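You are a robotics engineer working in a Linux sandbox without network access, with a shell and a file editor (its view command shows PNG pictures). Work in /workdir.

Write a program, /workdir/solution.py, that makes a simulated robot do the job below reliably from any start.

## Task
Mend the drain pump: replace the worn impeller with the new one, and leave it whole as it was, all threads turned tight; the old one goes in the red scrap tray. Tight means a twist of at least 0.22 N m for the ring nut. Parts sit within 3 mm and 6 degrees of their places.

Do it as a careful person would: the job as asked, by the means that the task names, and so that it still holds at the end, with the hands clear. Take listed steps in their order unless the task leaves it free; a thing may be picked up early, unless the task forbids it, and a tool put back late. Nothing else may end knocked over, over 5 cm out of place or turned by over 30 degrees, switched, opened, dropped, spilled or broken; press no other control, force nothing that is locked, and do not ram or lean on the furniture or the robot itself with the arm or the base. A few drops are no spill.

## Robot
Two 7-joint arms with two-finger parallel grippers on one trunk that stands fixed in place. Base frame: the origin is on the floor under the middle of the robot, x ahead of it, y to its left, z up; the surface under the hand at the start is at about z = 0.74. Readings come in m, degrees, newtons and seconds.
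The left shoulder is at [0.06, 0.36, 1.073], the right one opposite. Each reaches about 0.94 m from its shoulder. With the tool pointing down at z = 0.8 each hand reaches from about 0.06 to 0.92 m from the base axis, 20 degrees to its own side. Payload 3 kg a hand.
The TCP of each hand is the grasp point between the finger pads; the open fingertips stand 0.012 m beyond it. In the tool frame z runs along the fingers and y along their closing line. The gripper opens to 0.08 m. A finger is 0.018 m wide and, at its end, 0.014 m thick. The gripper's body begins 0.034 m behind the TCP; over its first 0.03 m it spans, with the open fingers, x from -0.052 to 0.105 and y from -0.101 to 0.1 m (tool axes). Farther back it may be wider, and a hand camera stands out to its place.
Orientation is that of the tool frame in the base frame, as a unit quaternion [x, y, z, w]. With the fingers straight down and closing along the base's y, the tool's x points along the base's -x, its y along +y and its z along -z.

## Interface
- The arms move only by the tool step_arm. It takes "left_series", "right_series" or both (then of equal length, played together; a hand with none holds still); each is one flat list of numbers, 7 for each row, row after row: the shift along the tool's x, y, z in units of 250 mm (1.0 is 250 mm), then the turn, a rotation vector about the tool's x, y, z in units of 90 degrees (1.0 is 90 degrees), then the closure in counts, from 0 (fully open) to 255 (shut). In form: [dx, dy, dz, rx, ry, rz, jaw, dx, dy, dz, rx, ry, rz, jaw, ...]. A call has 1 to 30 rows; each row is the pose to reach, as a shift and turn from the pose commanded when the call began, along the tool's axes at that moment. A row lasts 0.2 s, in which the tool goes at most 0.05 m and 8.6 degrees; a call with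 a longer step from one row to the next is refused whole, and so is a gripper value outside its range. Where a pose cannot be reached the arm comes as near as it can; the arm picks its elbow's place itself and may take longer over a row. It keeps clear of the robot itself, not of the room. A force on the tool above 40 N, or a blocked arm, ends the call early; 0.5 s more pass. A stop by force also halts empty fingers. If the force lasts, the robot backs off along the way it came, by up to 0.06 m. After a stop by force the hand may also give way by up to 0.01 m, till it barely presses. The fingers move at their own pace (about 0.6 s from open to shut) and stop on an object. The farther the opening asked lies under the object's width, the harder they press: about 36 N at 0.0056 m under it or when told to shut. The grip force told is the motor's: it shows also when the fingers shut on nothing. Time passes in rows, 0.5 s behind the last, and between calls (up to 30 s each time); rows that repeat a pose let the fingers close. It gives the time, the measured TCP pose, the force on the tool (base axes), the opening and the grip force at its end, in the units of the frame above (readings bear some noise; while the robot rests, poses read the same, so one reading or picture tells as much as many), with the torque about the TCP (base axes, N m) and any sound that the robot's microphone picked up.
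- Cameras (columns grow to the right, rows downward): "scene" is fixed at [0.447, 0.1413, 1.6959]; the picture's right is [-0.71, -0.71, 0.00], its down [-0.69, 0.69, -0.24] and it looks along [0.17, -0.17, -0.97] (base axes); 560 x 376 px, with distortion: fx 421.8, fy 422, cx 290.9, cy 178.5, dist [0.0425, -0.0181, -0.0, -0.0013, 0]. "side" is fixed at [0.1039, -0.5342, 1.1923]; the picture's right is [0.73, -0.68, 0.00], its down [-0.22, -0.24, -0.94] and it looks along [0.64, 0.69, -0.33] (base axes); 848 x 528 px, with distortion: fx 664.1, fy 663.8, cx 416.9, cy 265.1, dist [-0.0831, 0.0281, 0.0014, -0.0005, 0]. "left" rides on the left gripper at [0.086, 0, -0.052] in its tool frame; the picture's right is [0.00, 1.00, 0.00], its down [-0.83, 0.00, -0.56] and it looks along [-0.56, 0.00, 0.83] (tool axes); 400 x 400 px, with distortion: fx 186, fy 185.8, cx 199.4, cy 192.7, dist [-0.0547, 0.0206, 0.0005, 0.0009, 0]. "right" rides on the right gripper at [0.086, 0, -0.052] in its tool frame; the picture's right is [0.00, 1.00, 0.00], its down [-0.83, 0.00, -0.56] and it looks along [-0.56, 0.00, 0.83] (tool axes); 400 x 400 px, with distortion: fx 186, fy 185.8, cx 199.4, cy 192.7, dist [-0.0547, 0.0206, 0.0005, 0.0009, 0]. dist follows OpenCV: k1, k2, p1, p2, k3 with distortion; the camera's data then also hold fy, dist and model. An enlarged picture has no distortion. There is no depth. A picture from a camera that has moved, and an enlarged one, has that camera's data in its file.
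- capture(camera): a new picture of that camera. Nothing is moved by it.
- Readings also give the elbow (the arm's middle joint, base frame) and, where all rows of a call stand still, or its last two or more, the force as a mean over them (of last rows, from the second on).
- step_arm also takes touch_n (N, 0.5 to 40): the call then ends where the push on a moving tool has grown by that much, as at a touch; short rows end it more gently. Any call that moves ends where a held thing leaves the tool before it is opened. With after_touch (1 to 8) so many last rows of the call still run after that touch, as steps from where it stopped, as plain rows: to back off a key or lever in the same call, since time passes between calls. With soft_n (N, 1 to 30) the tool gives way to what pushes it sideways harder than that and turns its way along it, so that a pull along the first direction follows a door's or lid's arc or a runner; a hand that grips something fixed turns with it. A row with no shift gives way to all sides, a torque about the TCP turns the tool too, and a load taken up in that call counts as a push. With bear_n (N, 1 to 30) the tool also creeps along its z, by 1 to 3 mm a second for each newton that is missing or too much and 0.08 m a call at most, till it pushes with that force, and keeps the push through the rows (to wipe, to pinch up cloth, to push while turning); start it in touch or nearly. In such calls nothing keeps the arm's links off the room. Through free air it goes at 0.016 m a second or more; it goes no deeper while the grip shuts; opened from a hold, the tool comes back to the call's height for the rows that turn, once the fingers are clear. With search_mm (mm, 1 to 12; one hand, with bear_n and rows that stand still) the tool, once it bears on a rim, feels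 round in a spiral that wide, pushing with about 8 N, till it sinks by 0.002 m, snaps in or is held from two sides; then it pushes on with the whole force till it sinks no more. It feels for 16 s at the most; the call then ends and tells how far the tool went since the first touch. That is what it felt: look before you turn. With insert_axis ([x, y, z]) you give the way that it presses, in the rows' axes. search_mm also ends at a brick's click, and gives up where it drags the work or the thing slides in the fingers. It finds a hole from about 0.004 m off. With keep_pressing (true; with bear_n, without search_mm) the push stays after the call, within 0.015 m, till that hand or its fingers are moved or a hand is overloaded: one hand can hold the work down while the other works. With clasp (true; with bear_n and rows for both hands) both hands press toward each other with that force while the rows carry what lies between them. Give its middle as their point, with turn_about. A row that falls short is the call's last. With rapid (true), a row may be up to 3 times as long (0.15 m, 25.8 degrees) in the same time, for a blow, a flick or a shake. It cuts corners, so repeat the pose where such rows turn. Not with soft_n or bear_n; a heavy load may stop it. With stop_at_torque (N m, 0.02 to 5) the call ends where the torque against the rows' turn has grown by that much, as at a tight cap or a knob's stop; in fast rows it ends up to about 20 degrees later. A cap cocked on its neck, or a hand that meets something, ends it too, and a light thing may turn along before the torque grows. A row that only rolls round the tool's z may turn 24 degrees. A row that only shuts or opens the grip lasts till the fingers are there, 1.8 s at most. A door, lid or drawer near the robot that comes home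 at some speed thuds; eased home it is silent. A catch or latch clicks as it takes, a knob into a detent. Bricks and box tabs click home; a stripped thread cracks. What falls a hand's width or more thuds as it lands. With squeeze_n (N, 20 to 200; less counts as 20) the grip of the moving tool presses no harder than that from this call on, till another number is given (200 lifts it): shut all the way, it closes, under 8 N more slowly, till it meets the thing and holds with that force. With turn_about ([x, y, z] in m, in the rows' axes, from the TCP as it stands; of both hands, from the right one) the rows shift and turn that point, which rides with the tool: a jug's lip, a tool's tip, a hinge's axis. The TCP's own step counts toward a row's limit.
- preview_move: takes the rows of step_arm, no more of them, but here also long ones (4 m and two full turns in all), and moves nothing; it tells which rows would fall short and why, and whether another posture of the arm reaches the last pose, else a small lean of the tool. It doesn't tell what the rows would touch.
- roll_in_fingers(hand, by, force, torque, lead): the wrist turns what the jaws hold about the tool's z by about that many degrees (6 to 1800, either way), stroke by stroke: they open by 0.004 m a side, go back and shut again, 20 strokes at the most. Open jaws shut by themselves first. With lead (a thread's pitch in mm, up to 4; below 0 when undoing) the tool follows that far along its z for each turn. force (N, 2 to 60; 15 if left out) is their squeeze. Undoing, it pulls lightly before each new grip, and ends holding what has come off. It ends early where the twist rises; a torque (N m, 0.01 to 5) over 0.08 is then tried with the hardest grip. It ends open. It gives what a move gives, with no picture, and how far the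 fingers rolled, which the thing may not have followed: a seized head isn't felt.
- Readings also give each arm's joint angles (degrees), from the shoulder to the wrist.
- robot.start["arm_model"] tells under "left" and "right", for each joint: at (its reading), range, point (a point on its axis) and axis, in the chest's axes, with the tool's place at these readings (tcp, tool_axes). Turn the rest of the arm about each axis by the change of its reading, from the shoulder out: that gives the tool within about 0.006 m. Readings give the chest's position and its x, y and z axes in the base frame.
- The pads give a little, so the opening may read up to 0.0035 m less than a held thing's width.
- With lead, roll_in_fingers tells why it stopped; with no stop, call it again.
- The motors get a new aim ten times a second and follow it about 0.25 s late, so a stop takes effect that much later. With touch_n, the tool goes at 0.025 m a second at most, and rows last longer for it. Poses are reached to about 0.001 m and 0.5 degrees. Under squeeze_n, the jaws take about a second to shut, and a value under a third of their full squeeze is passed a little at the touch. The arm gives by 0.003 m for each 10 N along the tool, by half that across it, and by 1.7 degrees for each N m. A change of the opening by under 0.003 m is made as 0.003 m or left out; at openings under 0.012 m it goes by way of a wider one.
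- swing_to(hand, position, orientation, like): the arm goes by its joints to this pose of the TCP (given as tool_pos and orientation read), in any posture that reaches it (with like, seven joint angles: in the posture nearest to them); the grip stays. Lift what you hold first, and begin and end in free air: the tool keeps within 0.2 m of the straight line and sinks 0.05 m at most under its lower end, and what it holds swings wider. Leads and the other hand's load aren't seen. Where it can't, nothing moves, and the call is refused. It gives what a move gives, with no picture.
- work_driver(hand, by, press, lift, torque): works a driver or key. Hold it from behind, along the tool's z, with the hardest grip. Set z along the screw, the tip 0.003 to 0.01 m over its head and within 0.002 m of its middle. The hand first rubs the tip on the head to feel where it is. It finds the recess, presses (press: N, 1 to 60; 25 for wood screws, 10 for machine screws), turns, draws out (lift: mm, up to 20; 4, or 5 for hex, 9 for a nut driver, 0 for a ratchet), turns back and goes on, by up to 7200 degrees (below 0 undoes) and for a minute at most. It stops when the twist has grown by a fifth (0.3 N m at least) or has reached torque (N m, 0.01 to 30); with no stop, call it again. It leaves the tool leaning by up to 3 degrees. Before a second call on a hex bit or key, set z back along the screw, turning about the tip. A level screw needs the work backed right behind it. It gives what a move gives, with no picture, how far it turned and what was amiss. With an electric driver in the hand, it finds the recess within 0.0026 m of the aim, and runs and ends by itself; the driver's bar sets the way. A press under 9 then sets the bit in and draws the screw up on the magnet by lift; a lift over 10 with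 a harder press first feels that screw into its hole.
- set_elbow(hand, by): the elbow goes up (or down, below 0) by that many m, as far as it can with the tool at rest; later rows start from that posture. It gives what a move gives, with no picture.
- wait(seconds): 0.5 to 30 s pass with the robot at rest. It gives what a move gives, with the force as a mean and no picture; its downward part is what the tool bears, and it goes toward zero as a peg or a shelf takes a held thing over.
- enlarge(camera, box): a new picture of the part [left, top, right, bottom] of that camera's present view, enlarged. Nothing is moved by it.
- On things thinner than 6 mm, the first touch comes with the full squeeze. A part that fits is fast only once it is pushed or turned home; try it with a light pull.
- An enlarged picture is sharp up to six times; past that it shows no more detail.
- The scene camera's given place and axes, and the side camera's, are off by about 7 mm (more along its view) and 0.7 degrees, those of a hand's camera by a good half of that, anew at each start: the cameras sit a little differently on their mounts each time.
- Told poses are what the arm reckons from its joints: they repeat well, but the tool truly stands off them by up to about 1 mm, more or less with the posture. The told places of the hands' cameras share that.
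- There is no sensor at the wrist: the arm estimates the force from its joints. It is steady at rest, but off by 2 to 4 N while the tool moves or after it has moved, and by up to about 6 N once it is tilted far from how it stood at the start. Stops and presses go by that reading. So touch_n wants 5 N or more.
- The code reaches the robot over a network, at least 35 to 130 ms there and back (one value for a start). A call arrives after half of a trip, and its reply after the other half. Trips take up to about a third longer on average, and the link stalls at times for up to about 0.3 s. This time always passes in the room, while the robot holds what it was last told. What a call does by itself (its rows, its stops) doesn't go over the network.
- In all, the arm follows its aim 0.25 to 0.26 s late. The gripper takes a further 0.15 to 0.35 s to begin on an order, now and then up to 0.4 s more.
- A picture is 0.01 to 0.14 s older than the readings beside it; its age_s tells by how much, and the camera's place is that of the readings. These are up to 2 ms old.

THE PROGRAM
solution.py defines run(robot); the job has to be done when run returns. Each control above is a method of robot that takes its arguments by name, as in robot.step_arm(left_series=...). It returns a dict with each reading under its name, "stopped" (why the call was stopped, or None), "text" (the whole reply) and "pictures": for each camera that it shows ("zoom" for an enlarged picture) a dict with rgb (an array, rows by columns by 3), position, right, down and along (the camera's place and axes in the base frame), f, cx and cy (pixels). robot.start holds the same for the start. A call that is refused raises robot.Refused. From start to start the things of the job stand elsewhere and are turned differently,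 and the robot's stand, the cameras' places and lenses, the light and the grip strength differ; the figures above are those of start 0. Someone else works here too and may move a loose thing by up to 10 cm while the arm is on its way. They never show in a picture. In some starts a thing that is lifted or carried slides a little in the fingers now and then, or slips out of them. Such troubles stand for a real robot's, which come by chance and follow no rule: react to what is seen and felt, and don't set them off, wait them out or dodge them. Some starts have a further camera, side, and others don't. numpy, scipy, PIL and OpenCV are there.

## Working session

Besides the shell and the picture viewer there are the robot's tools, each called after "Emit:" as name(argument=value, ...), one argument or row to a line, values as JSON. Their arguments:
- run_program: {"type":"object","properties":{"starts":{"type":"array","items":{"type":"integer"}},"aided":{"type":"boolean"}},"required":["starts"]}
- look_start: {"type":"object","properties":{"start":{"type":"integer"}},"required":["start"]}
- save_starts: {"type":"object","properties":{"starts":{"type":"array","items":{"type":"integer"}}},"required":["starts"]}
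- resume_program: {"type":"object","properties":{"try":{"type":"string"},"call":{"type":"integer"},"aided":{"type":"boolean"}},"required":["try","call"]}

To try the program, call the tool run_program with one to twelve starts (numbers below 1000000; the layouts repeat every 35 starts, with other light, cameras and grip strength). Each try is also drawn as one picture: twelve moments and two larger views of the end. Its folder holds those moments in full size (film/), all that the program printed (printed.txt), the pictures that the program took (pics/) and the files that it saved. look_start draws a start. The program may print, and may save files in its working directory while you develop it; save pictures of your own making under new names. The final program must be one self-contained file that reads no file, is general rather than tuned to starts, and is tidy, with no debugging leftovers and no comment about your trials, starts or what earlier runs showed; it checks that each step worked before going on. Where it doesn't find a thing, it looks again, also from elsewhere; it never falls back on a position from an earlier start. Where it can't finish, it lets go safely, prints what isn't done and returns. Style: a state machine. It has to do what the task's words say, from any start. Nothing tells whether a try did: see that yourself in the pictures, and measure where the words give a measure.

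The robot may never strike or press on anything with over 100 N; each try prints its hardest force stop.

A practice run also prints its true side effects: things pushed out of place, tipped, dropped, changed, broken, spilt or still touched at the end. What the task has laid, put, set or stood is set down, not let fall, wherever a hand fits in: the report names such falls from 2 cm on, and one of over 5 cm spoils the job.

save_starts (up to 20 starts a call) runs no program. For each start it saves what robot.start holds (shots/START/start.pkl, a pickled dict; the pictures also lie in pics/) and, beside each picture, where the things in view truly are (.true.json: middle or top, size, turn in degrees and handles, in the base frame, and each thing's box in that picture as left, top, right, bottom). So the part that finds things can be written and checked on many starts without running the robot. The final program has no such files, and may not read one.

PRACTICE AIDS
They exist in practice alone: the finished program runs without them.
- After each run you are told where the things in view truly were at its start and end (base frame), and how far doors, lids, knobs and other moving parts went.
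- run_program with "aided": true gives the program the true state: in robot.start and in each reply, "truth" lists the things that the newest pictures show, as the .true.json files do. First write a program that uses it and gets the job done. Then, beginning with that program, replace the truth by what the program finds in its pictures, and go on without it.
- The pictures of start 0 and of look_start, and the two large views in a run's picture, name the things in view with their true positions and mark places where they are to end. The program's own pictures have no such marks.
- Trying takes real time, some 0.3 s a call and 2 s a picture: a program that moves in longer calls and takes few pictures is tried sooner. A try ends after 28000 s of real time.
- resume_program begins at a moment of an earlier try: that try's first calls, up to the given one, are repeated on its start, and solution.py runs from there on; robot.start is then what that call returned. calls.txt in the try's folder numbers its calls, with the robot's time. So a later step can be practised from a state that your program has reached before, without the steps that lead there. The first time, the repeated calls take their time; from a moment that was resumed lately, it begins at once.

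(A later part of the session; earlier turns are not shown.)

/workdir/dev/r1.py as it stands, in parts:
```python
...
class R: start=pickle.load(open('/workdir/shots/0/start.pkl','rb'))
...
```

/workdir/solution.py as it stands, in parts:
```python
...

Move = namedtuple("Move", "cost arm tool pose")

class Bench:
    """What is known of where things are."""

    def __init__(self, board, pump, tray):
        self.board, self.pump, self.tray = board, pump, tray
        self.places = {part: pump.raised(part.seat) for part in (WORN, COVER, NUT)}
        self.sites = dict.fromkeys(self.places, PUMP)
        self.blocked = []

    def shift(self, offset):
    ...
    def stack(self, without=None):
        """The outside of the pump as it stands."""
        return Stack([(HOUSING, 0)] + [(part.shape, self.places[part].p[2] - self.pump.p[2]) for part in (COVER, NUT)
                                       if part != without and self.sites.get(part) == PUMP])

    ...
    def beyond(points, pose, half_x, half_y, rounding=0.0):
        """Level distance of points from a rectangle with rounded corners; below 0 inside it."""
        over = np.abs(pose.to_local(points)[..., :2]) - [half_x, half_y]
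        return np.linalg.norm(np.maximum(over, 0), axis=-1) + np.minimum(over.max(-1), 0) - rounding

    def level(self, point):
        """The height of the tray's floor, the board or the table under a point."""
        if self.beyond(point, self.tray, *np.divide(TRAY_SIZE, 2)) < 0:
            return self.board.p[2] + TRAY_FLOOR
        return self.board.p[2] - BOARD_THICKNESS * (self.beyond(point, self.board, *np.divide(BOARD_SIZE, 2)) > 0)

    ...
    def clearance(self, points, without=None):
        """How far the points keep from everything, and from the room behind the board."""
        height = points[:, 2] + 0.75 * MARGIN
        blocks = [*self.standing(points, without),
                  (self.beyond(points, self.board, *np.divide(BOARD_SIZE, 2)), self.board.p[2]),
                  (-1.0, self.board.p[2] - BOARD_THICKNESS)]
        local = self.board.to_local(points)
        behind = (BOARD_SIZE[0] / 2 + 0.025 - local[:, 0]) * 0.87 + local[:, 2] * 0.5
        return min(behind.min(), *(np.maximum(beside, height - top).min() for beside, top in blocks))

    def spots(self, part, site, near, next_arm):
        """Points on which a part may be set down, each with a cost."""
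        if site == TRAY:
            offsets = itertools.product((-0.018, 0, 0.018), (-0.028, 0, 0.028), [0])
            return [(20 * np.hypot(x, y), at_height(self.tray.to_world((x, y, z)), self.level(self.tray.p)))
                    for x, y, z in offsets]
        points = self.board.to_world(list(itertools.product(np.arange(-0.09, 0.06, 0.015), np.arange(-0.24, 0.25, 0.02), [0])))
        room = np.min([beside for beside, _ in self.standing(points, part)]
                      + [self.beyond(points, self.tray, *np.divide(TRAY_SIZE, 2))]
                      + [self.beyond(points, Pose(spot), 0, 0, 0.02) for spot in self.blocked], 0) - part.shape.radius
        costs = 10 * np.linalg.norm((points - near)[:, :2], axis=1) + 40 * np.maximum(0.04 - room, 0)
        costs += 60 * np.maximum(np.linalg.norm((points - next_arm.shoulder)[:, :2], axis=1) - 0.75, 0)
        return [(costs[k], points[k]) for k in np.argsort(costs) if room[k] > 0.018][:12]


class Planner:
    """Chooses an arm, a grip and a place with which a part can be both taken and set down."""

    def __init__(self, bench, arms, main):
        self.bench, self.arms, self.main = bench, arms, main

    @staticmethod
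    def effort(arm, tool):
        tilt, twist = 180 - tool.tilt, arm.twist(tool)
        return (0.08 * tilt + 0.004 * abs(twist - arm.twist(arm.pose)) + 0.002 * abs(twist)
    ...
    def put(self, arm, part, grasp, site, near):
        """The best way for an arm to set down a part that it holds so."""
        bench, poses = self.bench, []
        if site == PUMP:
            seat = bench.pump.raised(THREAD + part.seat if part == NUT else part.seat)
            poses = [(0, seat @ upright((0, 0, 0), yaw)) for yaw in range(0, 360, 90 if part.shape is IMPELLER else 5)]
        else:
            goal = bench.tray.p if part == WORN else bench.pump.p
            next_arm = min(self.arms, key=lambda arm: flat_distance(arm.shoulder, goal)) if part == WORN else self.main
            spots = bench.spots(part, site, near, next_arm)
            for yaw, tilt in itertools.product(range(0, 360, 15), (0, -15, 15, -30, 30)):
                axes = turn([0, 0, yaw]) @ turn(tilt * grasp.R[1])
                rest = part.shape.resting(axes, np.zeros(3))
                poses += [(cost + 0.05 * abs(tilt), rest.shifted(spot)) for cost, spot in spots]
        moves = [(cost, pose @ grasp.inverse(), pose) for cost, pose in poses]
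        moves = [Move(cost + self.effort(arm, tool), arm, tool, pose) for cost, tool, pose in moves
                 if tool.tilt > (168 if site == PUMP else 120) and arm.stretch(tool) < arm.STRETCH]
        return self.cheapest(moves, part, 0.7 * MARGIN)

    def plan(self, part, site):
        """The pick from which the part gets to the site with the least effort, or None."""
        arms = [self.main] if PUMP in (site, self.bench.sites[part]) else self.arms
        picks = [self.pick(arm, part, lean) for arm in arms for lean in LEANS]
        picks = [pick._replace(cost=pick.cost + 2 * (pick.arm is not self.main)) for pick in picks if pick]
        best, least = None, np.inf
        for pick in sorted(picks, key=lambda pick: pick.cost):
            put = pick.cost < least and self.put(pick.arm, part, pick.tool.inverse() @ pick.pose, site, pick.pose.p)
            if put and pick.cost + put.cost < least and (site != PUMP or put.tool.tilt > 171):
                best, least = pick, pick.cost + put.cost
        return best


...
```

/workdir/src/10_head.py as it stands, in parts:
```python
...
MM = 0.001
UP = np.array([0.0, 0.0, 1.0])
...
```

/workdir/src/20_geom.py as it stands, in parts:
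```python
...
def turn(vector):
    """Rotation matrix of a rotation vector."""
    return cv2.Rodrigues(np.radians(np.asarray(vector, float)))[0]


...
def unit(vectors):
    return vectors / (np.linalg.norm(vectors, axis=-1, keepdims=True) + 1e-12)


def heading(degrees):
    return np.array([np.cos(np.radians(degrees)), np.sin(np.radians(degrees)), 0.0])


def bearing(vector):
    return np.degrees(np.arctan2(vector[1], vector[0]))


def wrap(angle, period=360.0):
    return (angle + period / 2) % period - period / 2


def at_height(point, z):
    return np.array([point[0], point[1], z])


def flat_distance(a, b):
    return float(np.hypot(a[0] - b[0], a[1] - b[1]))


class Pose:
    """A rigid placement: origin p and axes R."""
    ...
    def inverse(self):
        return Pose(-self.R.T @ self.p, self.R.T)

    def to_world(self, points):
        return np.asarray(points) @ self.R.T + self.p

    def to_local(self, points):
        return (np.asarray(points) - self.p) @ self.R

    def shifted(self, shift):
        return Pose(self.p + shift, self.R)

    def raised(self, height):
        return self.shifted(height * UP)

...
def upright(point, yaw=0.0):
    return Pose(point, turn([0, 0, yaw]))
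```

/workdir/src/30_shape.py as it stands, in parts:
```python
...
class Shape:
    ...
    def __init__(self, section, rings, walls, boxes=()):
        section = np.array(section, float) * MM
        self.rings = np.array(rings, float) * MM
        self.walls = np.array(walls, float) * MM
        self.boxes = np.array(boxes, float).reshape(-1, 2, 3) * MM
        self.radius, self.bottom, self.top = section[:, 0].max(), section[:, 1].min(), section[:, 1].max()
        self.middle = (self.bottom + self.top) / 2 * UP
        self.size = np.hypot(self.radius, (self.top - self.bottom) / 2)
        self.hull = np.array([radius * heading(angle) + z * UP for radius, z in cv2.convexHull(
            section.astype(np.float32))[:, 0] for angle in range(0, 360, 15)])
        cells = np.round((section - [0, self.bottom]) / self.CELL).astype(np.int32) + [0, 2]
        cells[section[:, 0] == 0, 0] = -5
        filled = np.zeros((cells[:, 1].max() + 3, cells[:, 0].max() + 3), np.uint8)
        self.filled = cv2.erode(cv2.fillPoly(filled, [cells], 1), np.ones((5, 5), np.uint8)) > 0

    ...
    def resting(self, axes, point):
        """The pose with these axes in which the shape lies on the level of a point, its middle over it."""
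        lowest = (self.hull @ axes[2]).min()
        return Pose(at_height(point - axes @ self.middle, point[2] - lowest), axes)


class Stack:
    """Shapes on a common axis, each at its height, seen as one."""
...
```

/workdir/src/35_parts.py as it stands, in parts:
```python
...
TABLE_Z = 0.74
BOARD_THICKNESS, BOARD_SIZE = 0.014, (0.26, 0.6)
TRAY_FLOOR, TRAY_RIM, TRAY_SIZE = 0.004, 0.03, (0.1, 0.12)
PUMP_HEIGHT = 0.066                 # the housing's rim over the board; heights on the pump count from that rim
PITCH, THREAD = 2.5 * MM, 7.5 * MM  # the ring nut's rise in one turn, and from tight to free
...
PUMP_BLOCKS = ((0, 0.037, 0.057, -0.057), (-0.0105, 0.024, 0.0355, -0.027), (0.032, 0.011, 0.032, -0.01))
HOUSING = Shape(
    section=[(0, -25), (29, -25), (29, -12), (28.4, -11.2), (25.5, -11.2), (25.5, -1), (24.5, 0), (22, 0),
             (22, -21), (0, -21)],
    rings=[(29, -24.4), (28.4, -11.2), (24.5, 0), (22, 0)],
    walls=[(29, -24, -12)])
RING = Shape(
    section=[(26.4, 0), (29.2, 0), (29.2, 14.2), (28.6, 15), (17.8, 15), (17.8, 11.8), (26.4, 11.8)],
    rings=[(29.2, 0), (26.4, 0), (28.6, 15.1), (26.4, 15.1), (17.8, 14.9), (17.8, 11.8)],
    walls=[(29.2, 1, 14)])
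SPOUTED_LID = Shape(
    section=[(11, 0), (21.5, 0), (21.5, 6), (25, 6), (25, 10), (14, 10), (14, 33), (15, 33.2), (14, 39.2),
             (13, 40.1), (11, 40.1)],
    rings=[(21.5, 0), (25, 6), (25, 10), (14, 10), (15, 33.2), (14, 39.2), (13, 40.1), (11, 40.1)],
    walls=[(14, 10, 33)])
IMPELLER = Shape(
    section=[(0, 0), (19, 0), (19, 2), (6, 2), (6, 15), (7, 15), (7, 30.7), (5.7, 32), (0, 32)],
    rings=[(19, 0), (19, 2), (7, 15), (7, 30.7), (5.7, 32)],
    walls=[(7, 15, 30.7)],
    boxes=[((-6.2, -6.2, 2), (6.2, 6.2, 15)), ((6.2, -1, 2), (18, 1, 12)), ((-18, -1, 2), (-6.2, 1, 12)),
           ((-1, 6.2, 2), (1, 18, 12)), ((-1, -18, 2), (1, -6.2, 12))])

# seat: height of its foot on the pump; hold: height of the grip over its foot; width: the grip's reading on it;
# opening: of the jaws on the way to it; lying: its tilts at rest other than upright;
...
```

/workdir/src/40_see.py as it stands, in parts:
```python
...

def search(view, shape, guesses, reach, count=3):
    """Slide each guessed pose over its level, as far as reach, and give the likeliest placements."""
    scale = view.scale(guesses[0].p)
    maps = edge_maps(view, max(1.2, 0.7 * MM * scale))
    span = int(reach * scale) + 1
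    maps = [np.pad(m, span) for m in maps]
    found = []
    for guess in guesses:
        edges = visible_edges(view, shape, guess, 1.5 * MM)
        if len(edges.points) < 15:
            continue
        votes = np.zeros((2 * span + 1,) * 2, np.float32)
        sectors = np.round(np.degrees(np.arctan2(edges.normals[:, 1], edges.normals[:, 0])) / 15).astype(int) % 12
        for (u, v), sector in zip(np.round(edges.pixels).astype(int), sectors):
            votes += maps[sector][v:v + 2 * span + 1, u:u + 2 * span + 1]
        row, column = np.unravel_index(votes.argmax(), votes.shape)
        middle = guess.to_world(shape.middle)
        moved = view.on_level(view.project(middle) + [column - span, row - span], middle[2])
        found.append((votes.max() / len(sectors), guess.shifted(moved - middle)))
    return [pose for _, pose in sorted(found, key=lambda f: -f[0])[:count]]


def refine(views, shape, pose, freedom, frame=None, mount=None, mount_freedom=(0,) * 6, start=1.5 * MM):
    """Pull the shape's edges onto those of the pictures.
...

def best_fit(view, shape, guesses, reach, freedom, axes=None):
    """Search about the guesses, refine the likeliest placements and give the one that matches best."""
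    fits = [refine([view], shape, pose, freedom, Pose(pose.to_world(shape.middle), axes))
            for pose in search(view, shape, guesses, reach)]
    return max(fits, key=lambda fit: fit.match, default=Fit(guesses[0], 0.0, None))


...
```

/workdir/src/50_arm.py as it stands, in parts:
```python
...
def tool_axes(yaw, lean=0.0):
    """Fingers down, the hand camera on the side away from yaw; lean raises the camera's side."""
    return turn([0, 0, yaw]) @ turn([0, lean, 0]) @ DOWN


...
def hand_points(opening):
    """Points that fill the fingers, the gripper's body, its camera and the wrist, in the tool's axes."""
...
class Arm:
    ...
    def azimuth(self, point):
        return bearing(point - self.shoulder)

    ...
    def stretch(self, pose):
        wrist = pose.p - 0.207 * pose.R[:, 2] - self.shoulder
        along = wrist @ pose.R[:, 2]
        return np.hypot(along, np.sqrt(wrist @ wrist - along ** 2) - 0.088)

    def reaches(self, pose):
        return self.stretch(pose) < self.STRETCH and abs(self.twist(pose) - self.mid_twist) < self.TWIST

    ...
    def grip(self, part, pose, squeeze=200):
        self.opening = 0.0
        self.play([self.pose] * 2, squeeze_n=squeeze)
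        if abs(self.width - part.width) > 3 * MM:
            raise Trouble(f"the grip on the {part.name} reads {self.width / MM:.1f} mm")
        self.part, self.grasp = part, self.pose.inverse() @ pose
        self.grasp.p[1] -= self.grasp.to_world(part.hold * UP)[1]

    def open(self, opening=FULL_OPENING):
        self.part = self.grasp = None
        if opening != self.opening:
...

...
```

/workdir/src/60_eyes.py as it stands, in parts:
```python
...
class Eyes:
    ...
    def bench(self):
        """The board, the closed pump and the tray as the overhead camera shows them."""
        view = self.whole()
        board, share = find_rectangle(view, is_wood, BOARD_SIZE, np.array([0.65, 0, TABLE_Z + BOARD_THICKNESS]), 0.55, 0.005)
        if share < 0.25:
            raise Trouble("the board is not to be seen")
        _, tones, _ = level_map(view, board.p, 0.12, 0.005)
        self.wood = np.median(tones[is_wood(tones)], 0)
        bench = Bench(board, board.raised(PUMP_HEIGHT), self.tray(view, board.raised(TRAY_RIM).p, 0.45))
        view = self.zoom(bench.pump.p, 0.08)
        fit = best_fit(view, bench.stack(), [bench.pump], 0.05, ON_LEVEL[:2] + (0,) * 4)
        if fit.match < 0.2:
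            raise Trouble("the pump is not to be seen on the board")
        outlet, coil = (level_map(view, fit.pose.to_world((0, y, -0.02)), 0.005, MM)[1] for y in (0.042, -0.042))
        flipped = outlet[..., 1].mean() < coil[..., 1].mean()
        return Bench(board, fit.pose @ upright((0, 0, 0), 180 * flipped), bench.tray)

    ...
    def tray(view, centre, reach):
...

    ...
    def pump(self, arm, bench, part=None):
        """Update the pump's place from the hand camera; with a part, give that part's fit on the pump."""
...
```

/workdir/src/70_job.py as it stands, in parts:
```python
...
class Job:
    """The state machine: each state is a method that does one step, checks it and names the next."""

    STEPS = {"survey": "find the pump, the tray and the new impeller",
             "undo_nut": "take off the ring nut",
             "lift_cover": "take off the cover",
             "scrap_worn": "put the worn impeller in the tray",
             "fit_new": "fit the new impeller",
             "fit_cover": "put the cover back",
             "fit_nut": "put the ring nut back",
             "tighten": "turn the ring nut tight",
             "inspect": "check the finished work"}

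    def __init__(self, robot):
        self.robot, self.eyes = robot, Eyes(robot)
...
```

```bash
cd /workdir && cp -r src /tmp/src_v1 && python3 - <<'E'
import re
def sub(f,a,b):
    s=open(f).read(); assert s.count(a)==1,(f,a,s.count(a)); open(f,'w').write(s.replace(a,b))
f='src/35_parts.py'
s=open(f).read(); s=s[:s.index('# seat: height of its foot')]+'''# seat: height of its foot on the pump; hold: height over its foot at which the pads take it;
# depth: how far beyond the TCP they do so; width: the grip's reading on it; opening: of the jaws on the way to it;
# lying: its tilts at rest other than upright; looks: a test of shade, warmth and redness relative to the board's wood.
Part = namedtuple("Part", "name shape seat hold depth width opening lying looks")
NUT = Part("ring nut", RING, -0.0078, 0.008, 0.008, 0.058, 0.08, (90, 180),
           lambda shade, warmth, redness: warmth < -0.75)
COVER = Part("cover", SPOUTED_LID, -0.006, 0.028, 0.0, 0.0273, 0.055, (111,),
             lambda shade, warmth, redness: (shade < -0.65) & (-0.75 < warmth) & (warmth < -0.12))
WORN = Part("worn impeller", IMPELLER, -0.02, 0.027, 0.007, 0.013, 0.036, (113,),
            lambda shade, warmth, redness: (shade < -0.2) & (redness > 0.1))
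NEW = WORN._replace(name="new impeller",
                    looks=lambda shade, warmth, redness: (shade > -0.9) & (-0.6 < warmth) & (warmth < -0.12))
'''
open(f,'w').write(s)

f='src/30_shape.py'
sub(f,'''        cells = np.round(''','''        self.core = np.array([radius * heading(angle) + z * UP for radius, z in 0.8 * section + 0.2 * section.mean(0)
                              for angle in range(0, 360, 20)])
        cells = np.round(''')

f='src/40_see.py'
sub(f,'''def best_fit(view, shape, guesses, reach, freedom, axes=None):
    """Search about the guesses, refine the likeliest placements and give the one that matches best."""
    fits = [refine([view], shape, pose, freedom, Pose(pose.to_world(shape.middle), axes))
            for pose in search(view, shape, guesses, reach)]''','''def best_fit(view, shape, guesses, reach, freedom, axes=None, count=3, start=1.5 * MM):
    """Search about the guesses, refine the likeliest placements and give the one that matches best."""
    fits = [refine([view], shape, pose, freedom, Pose(pose.to_world(shape.middle), axes), start=start)
            for pose in search(view, shape, guesses, reach)[:count]]''')
sub(f,'''def search(view, shape, guesses, reach, count=3):
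    """Slide each guessed pose over its level, as far as reach, and give the likeliest placements."""''','''def search(view, shape, guesses, reach):
    """Slide each guessed pose over its level, as far as reach, to its best place; the likeliest first."""''')
sub(f,'''key=lambda f: -f[0])[:count]]''','''key=lambda f: -f[0])]''')
E
cat > src/55_bench.py <<'E'


# ---------------------------------------------------------------- the bench, and grips that fit on it

PUMP, TRAY, BOARD, ASKEW = "on the pump", "in the tray", "on the board", "askew"
HOVER = 0.05    # height from which a hand looks at a part before it takes it
MARGIN = 0.006  # room that a hand needs beside things; over them a quarter of it will do
LEANS = (0, -4, 4, -8, 8, -12, 12, -15, 15, -18, 18, -21, 21, -24, 27, 34, 42, 50)
OFF_CENTRE = np.array([(0, 0, 0), (0, 0, -2), (4, 0, 0), (-4, 0, 0), (4, 0, -2), (-4, 0, -2)]) * MM
RIGHTING = (0, -15, 15, -30, 30, -40, 40)  # tilts from which a part that is let go comes to stand

Move = namedtuple("Move", "cost arm tool pose")


class Bench:
    """What is known of where things are."""

    def __init__(self, board, pump, tray):
        self.board, self.pump, self.tray = board, pump, tray
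        self.places = {part: pump.raised(part.seat) for part in (WORN, COVER, NUT)}
        self.sites = dict.fromkeys(self.places, PUMP)
        self.blocked = []

    def shift(self, offset):
        self.board, self.pump, self.tray = (pose.shifted(offset) for pose in (self.board, self.pump, self.tray))
        self.places = {part: pose.shifted(offset) for part, pose in self.places.items()}

    def record(self, part, pose, site=None):
        """Note a part's pose; without a site, the part is loose and its pose tells the site."""
        middle, lowest = pose.to_world(part.shape.middle), pose.to_world(part.shape.hull)[:, 2].min()
        if not site and (lowest > self.level(middle) + 0.005 or min(abs(pose.tilt - t) for t in (0, *part.lying)) > 6):
            site = ASKEW
        self.places[part], self.sites[part] = pose, site or (TRAY if self.in_tray(middle) else BOARD)

    def forget(self, part):
        self.places.pop(part, None)
        self.sites.pop(part, None)

    def stack(self, without=None):
        """The outside of the pump as it stands."""
        return Stack([(HOUSING, 0)] + [(part.shape, self.places[part].p[2] - self.pump.p[2]) for part in (COVER, NUT)
                                       if part != without and self.sites.get(part) == PUMP])

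    @staticmethod
    def beyond(points, pose, half_x, half_y, rounding=0.0):
        """Level distance of points from a rectangle with rounded corners; below 0 inside it."""
        over = np.abs(pose.to_local(points)[..., :2]) - [half_x, half_y]
        return np.linalg.norm(np.maximum(over, 0), axis=-1) + np.minimum(over.max(-1), 0) - rounding

    def in_tray(self, points):
        return self.beyond(points, self.tray, *TRAY_SIZE / 2) < 0

    def on_board(self, points):
        return self.beyond(points, self.board, *BOARD_SIZE / 2) < 0

    def level(self, point):
        """The height of the tray's floor, the board or the table under a point."""
        return self.board.p[2] + TRAY_FLOOR * self.in_tray(point) - BOARD_THICKNESS * (not self.on_board(point))

    def fixtures(self, points):
        """For the pump's body and the tray's wall: the points' level distances from it, and its top."""
        for middle, half_x, half_y, top in PUMP_BLOCKS:
            yield self.beyond(points, self.pump @ Pose((0, middle, 0)), half_x, half_y), self.pump.p[2] + top
        yield self.beyond(points, self.pump, 0, 0, HOUSING.radius), self.pump.p[2]
        yield np.abs(self.beyond(points, self.tray, *TRAY_SIZE / 2)) - 0.003, self.board.p[2] + TRAY_RIM

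    def standing(self, points, without):
        """The same for the fixtures and for all parts but one."""
        yield from self.fixtures(points)
        for part, pose in self.places.items():
            covered = part.shape is IMPELLER and self.sites[part] == self.sites.get(COVER) == PUMP
            if part != without and not covered:
                hull, middle = pose.to_world(part.shape.hull), pose.to_world(part.shape.middle)
                radius = np.linalg.norm((hull - middle)[:, :2], axis=1).max()
                yield self.beyond(points, Pose(middle), 0, 0, radius), hull[:, 2].max()

    def top_near(self, point, distance, without):
        """The height of the tallest thing within a level distance of a point."""
        return max([self.level(point)] + [top for beside, top in self.standing(point, without) if beside < distance])

    def clearance(self, points, without=None):
        """How far the points keep from everything, and from the room behind the board."""
        height = points[:, 2] + 0.75 * MARGIN
        blocks = [*self.standing(points, without),
                  (self.beyond(points, self.board, *BOARD_SIZE / 2), self.board.p[2]),
                  (-1.0, self.board.p[2] - BOARD_THICKNESS)]
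        local = self.board.to_local(points)
        behind = (BOARD_SIZE[0] / 2 + 0.025 - local[:, 0]) * 0.87 + local[:, 2] * 0.5
        return min(behind.min(), *(np.maximum(beside, height - top).min() for beside, top in blocks))

    def spots(self, part, site, near, next_arm):
        """Points on which a part may be set down, each with a cost."""
        if site == TRAY:
            offsets = itertools.product((-0.018, 0, 0.018), (-0.028, 0, 0.028))
            return [(20 * np.hypot(x, y), at_height(self.tray.to_world((x, y, 0)), self.level(self.tray.p)))
                    for x, y in offsets]
        grid = itertools.product(np.arange(-0.09, 0.06, 0.015), np.arange(-0.24, 0.25, 0.02), [0])
        points = self.board.to_world(list(grid))
        room = np.min([beside for beside, _ in self.standing(points, part)]
                      + [self.beyond(points, self.tray, *TRAY_SIZE / 2)]
                      + [self.beyond(points, Pose(spot), 0, 0, 0.02) for spot in self.blocked], 0) - part.shape.radius
        costs = 10 * np.linalg.norm((points - near)[:, :2], axis=1) + 40 * np.maximum(0.04 - room, 0)
        costs += 60 * np.maximum(np.linalg.norm((points - next_arm.shoulder)[:, :2], axis=1) - 0.75, 0)
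        ranked = []
        for k in np.argsort(costs):
            if room[k] > 0.018 and len(ranked) < 12 and all(flat_distance(points[k], p) > 0.028 for _, p in ranked):
                ranked.append((costs[k], points[k]))
        return ranked


class Planner:
    """Chooses an arm, a grip and a place with which a part can be both taken and set down."""

    def __init__(self, bench, arms, main):
        self.bench, self.arms, self.main = bench, arms, main

    def cheapest(self, arm, part, options, margin):
        """Of (cost, tool, part's pose), the best that the arm reaches and in which the hand touches nothing."""
        best, present = None, arm.twist(arm.pose)
        for cost, tool, pose in sorted(options, key=lambda option: option[0]):
            if best and cost > best.cost:
                break
            if not (arm.reaches(tool) and arm.reaches(tool.raised(HOVER))):
                continue
            twist = arm.twist(tool)
            cost += 0.004 * abs(twist - present) + 0.002 * abs(twist) + 40 * max(arm.stretch(tool) - 0.7, 0)
            if not best or cost < best.cost:
                room = self.bench.clearance(tool.to_world(hand_points(part.opening)), part)
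                cost += 400 * max(0.012 - room, 0)
                if room > margin and (not best or cost < best.cost):
                    best = Move(cost, arm, tool, pose)
        return best

    def pick(self, arm, part, lean, off_centre):
        """The best way for an arm to take a part across its axis, with the tool leaning so far."""
        pose, options = self.bench.places[part], []
        for yaw in range(0, 360, 4):
            axes = tool_axes(yaw, lean)
            skew = abs(axes[:, 1] @ pose.R[:, 2])
            if skew < 0.07:
                point = pose.to_world(part.hold * UP) + axes @ (off_centre - part.depth * UP)
                options.append((20 * skew, Pose(point, axes), pose))
        return self.cheapest(arm, part, options, 0.8 * MARGIN)

    def put(self, arm, part, grasp, site, near):
        """The best way for an arm to set down a part that it holds so."""
        if site == PUMP:
            seat = self.bench.pump.raised(THREAD + part.seat if part == NUT else part.seat)
            poses = [(0, seat @ upright((0, 0, 0), yaw)) for yaw in range(0, 360, 90 if part.shape is IMPELLER else 5)]
        else:
            poses = self.rests(part, grasp, site, near)
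        hand = grasp.inverse()
        options = [(cost, pose @ hand, pose) for cost, pose in poses]
        options = [(cost + 0.08 * (180 - tool.tilt), tool, pose) for cost, tool, pose in options]
        return self.cheapest(arm, part, options, 0.7 * MARGIN)

    def rests(self, part, grasp, site, near):
        """Poses, with costs, in which a held part may be let go: to stand, or to lie handier for the next grip."""
        goal = self.bench.tray.p if part == WORN else self.bench.pump.p
        next_arm = min(self.arms, key=lambda arm: flat_distance(arm.shoulder, goal)) if part == WORN else self.main
        spots = self.bench.spots(part, site, near, next_arm)
        across = unit(grasp.R[1] * [1, 1, 0])
        for tilt in (*RIGHTING, *part.lying, *-np.array(part.lying)):
            tilted = turn(tilt * across)
            if (tilted @ grasp.R[2])[2] > -0.45:
                continue
            for yaw in range(0, 360, 15):
                rest = part.shape.resting(turn([0, 0, yaw]) @ tilted, np.zeros(3))
                away = abs(wrap(bearing(-rest.R[:, 2]) - next_arm.azimuth(near)))
                penalty = 0.05 * abs(tilt) if tilt in RIGHTING else 0.12 * abs(tilt) + 0.02 * away
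                yield from ((cost + penalty, rest.shifted(spot)) for cost, spot in spots)

    def plan(self, part, site):
        """The pick from which the part gets to the site with the least effort, or None."""
        grips = [(0.08 * abs(lean) + 300 * np.linalg.norm(off_centre) + 2 * (arm is not self.main), arm, lean, off_centre)
                 for arm in self.arms for lean in LEANS for off_centre in OFF_CENTRE]
        best, least, enough = None, np.inf, np.inf
        for cost, arm, lean, off_centre in sorted(grips, key=lambda grip: grip[0]):
            pick = cost < enough and self.pick(arm, part, lean, off_centre)
            if not pick or cost + pick.cost > enough:
                continue
            put = self.put(arm, part, pick.tool.inverse() @ pick.pose, site, pick.pose.p)
            if put and cost + pick.cost + put.cost < least and (site != PUMP or put.tool.tilt > 171):
                best, least = pick, cost + pick.cost + put.cost
                enough = cost + pick.cost + max(put.cost - 2, 0)
        return best
E
sed -i 's/^BOARD_THICKNESS, BOARD_SIZE = 0.014, (0.26, 0.6)/BOARD_THICKNESS, BOARD_SIZE = 0.014, np.array([0.26, 0.6])/; s/TRAY_SIZE = 0.004, 0.03, (0.1, 0.12)/TRAY_SIZE = 0.004, 0.03, np.array([0.1, 0.12])/' src/35_parts.py
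python3 dev/r1.py
```

```text
1 right relay left tilt 15 twist -173 clear 6.9 stretch 0.708 3.9s
15 right direct right tilt 4 twist 42 clear 13.0 stretch 0.709 0.4s
16 left direct left tilt 8 twist -5 clear 27.2 stretch 0.704 0.4s
22 right relay right tilt 18 twist 22 clear 6.3 stretch 0.709 2.5s
26 right direct right tilt 4 twist 10 clear 27.8 stretch 0.703 0.1s
27 left direct left tilt 4 twist 20 clear 17.1 stretch 0.710 0.4s
29 right relay right tilt 12 twist 25 clear 11.2 stretch 0.712 2.1s
30 right direct left tilt 8 twist -159 clear 14.1 stretch 0.712 1.8s
32 right direct right tilt 4 twist -22 clear 13.4 stretch 0.701 0.3s
33 right direct right tilt 4 twist 26 clear 16.0 stretch 0.689 0.4s
```

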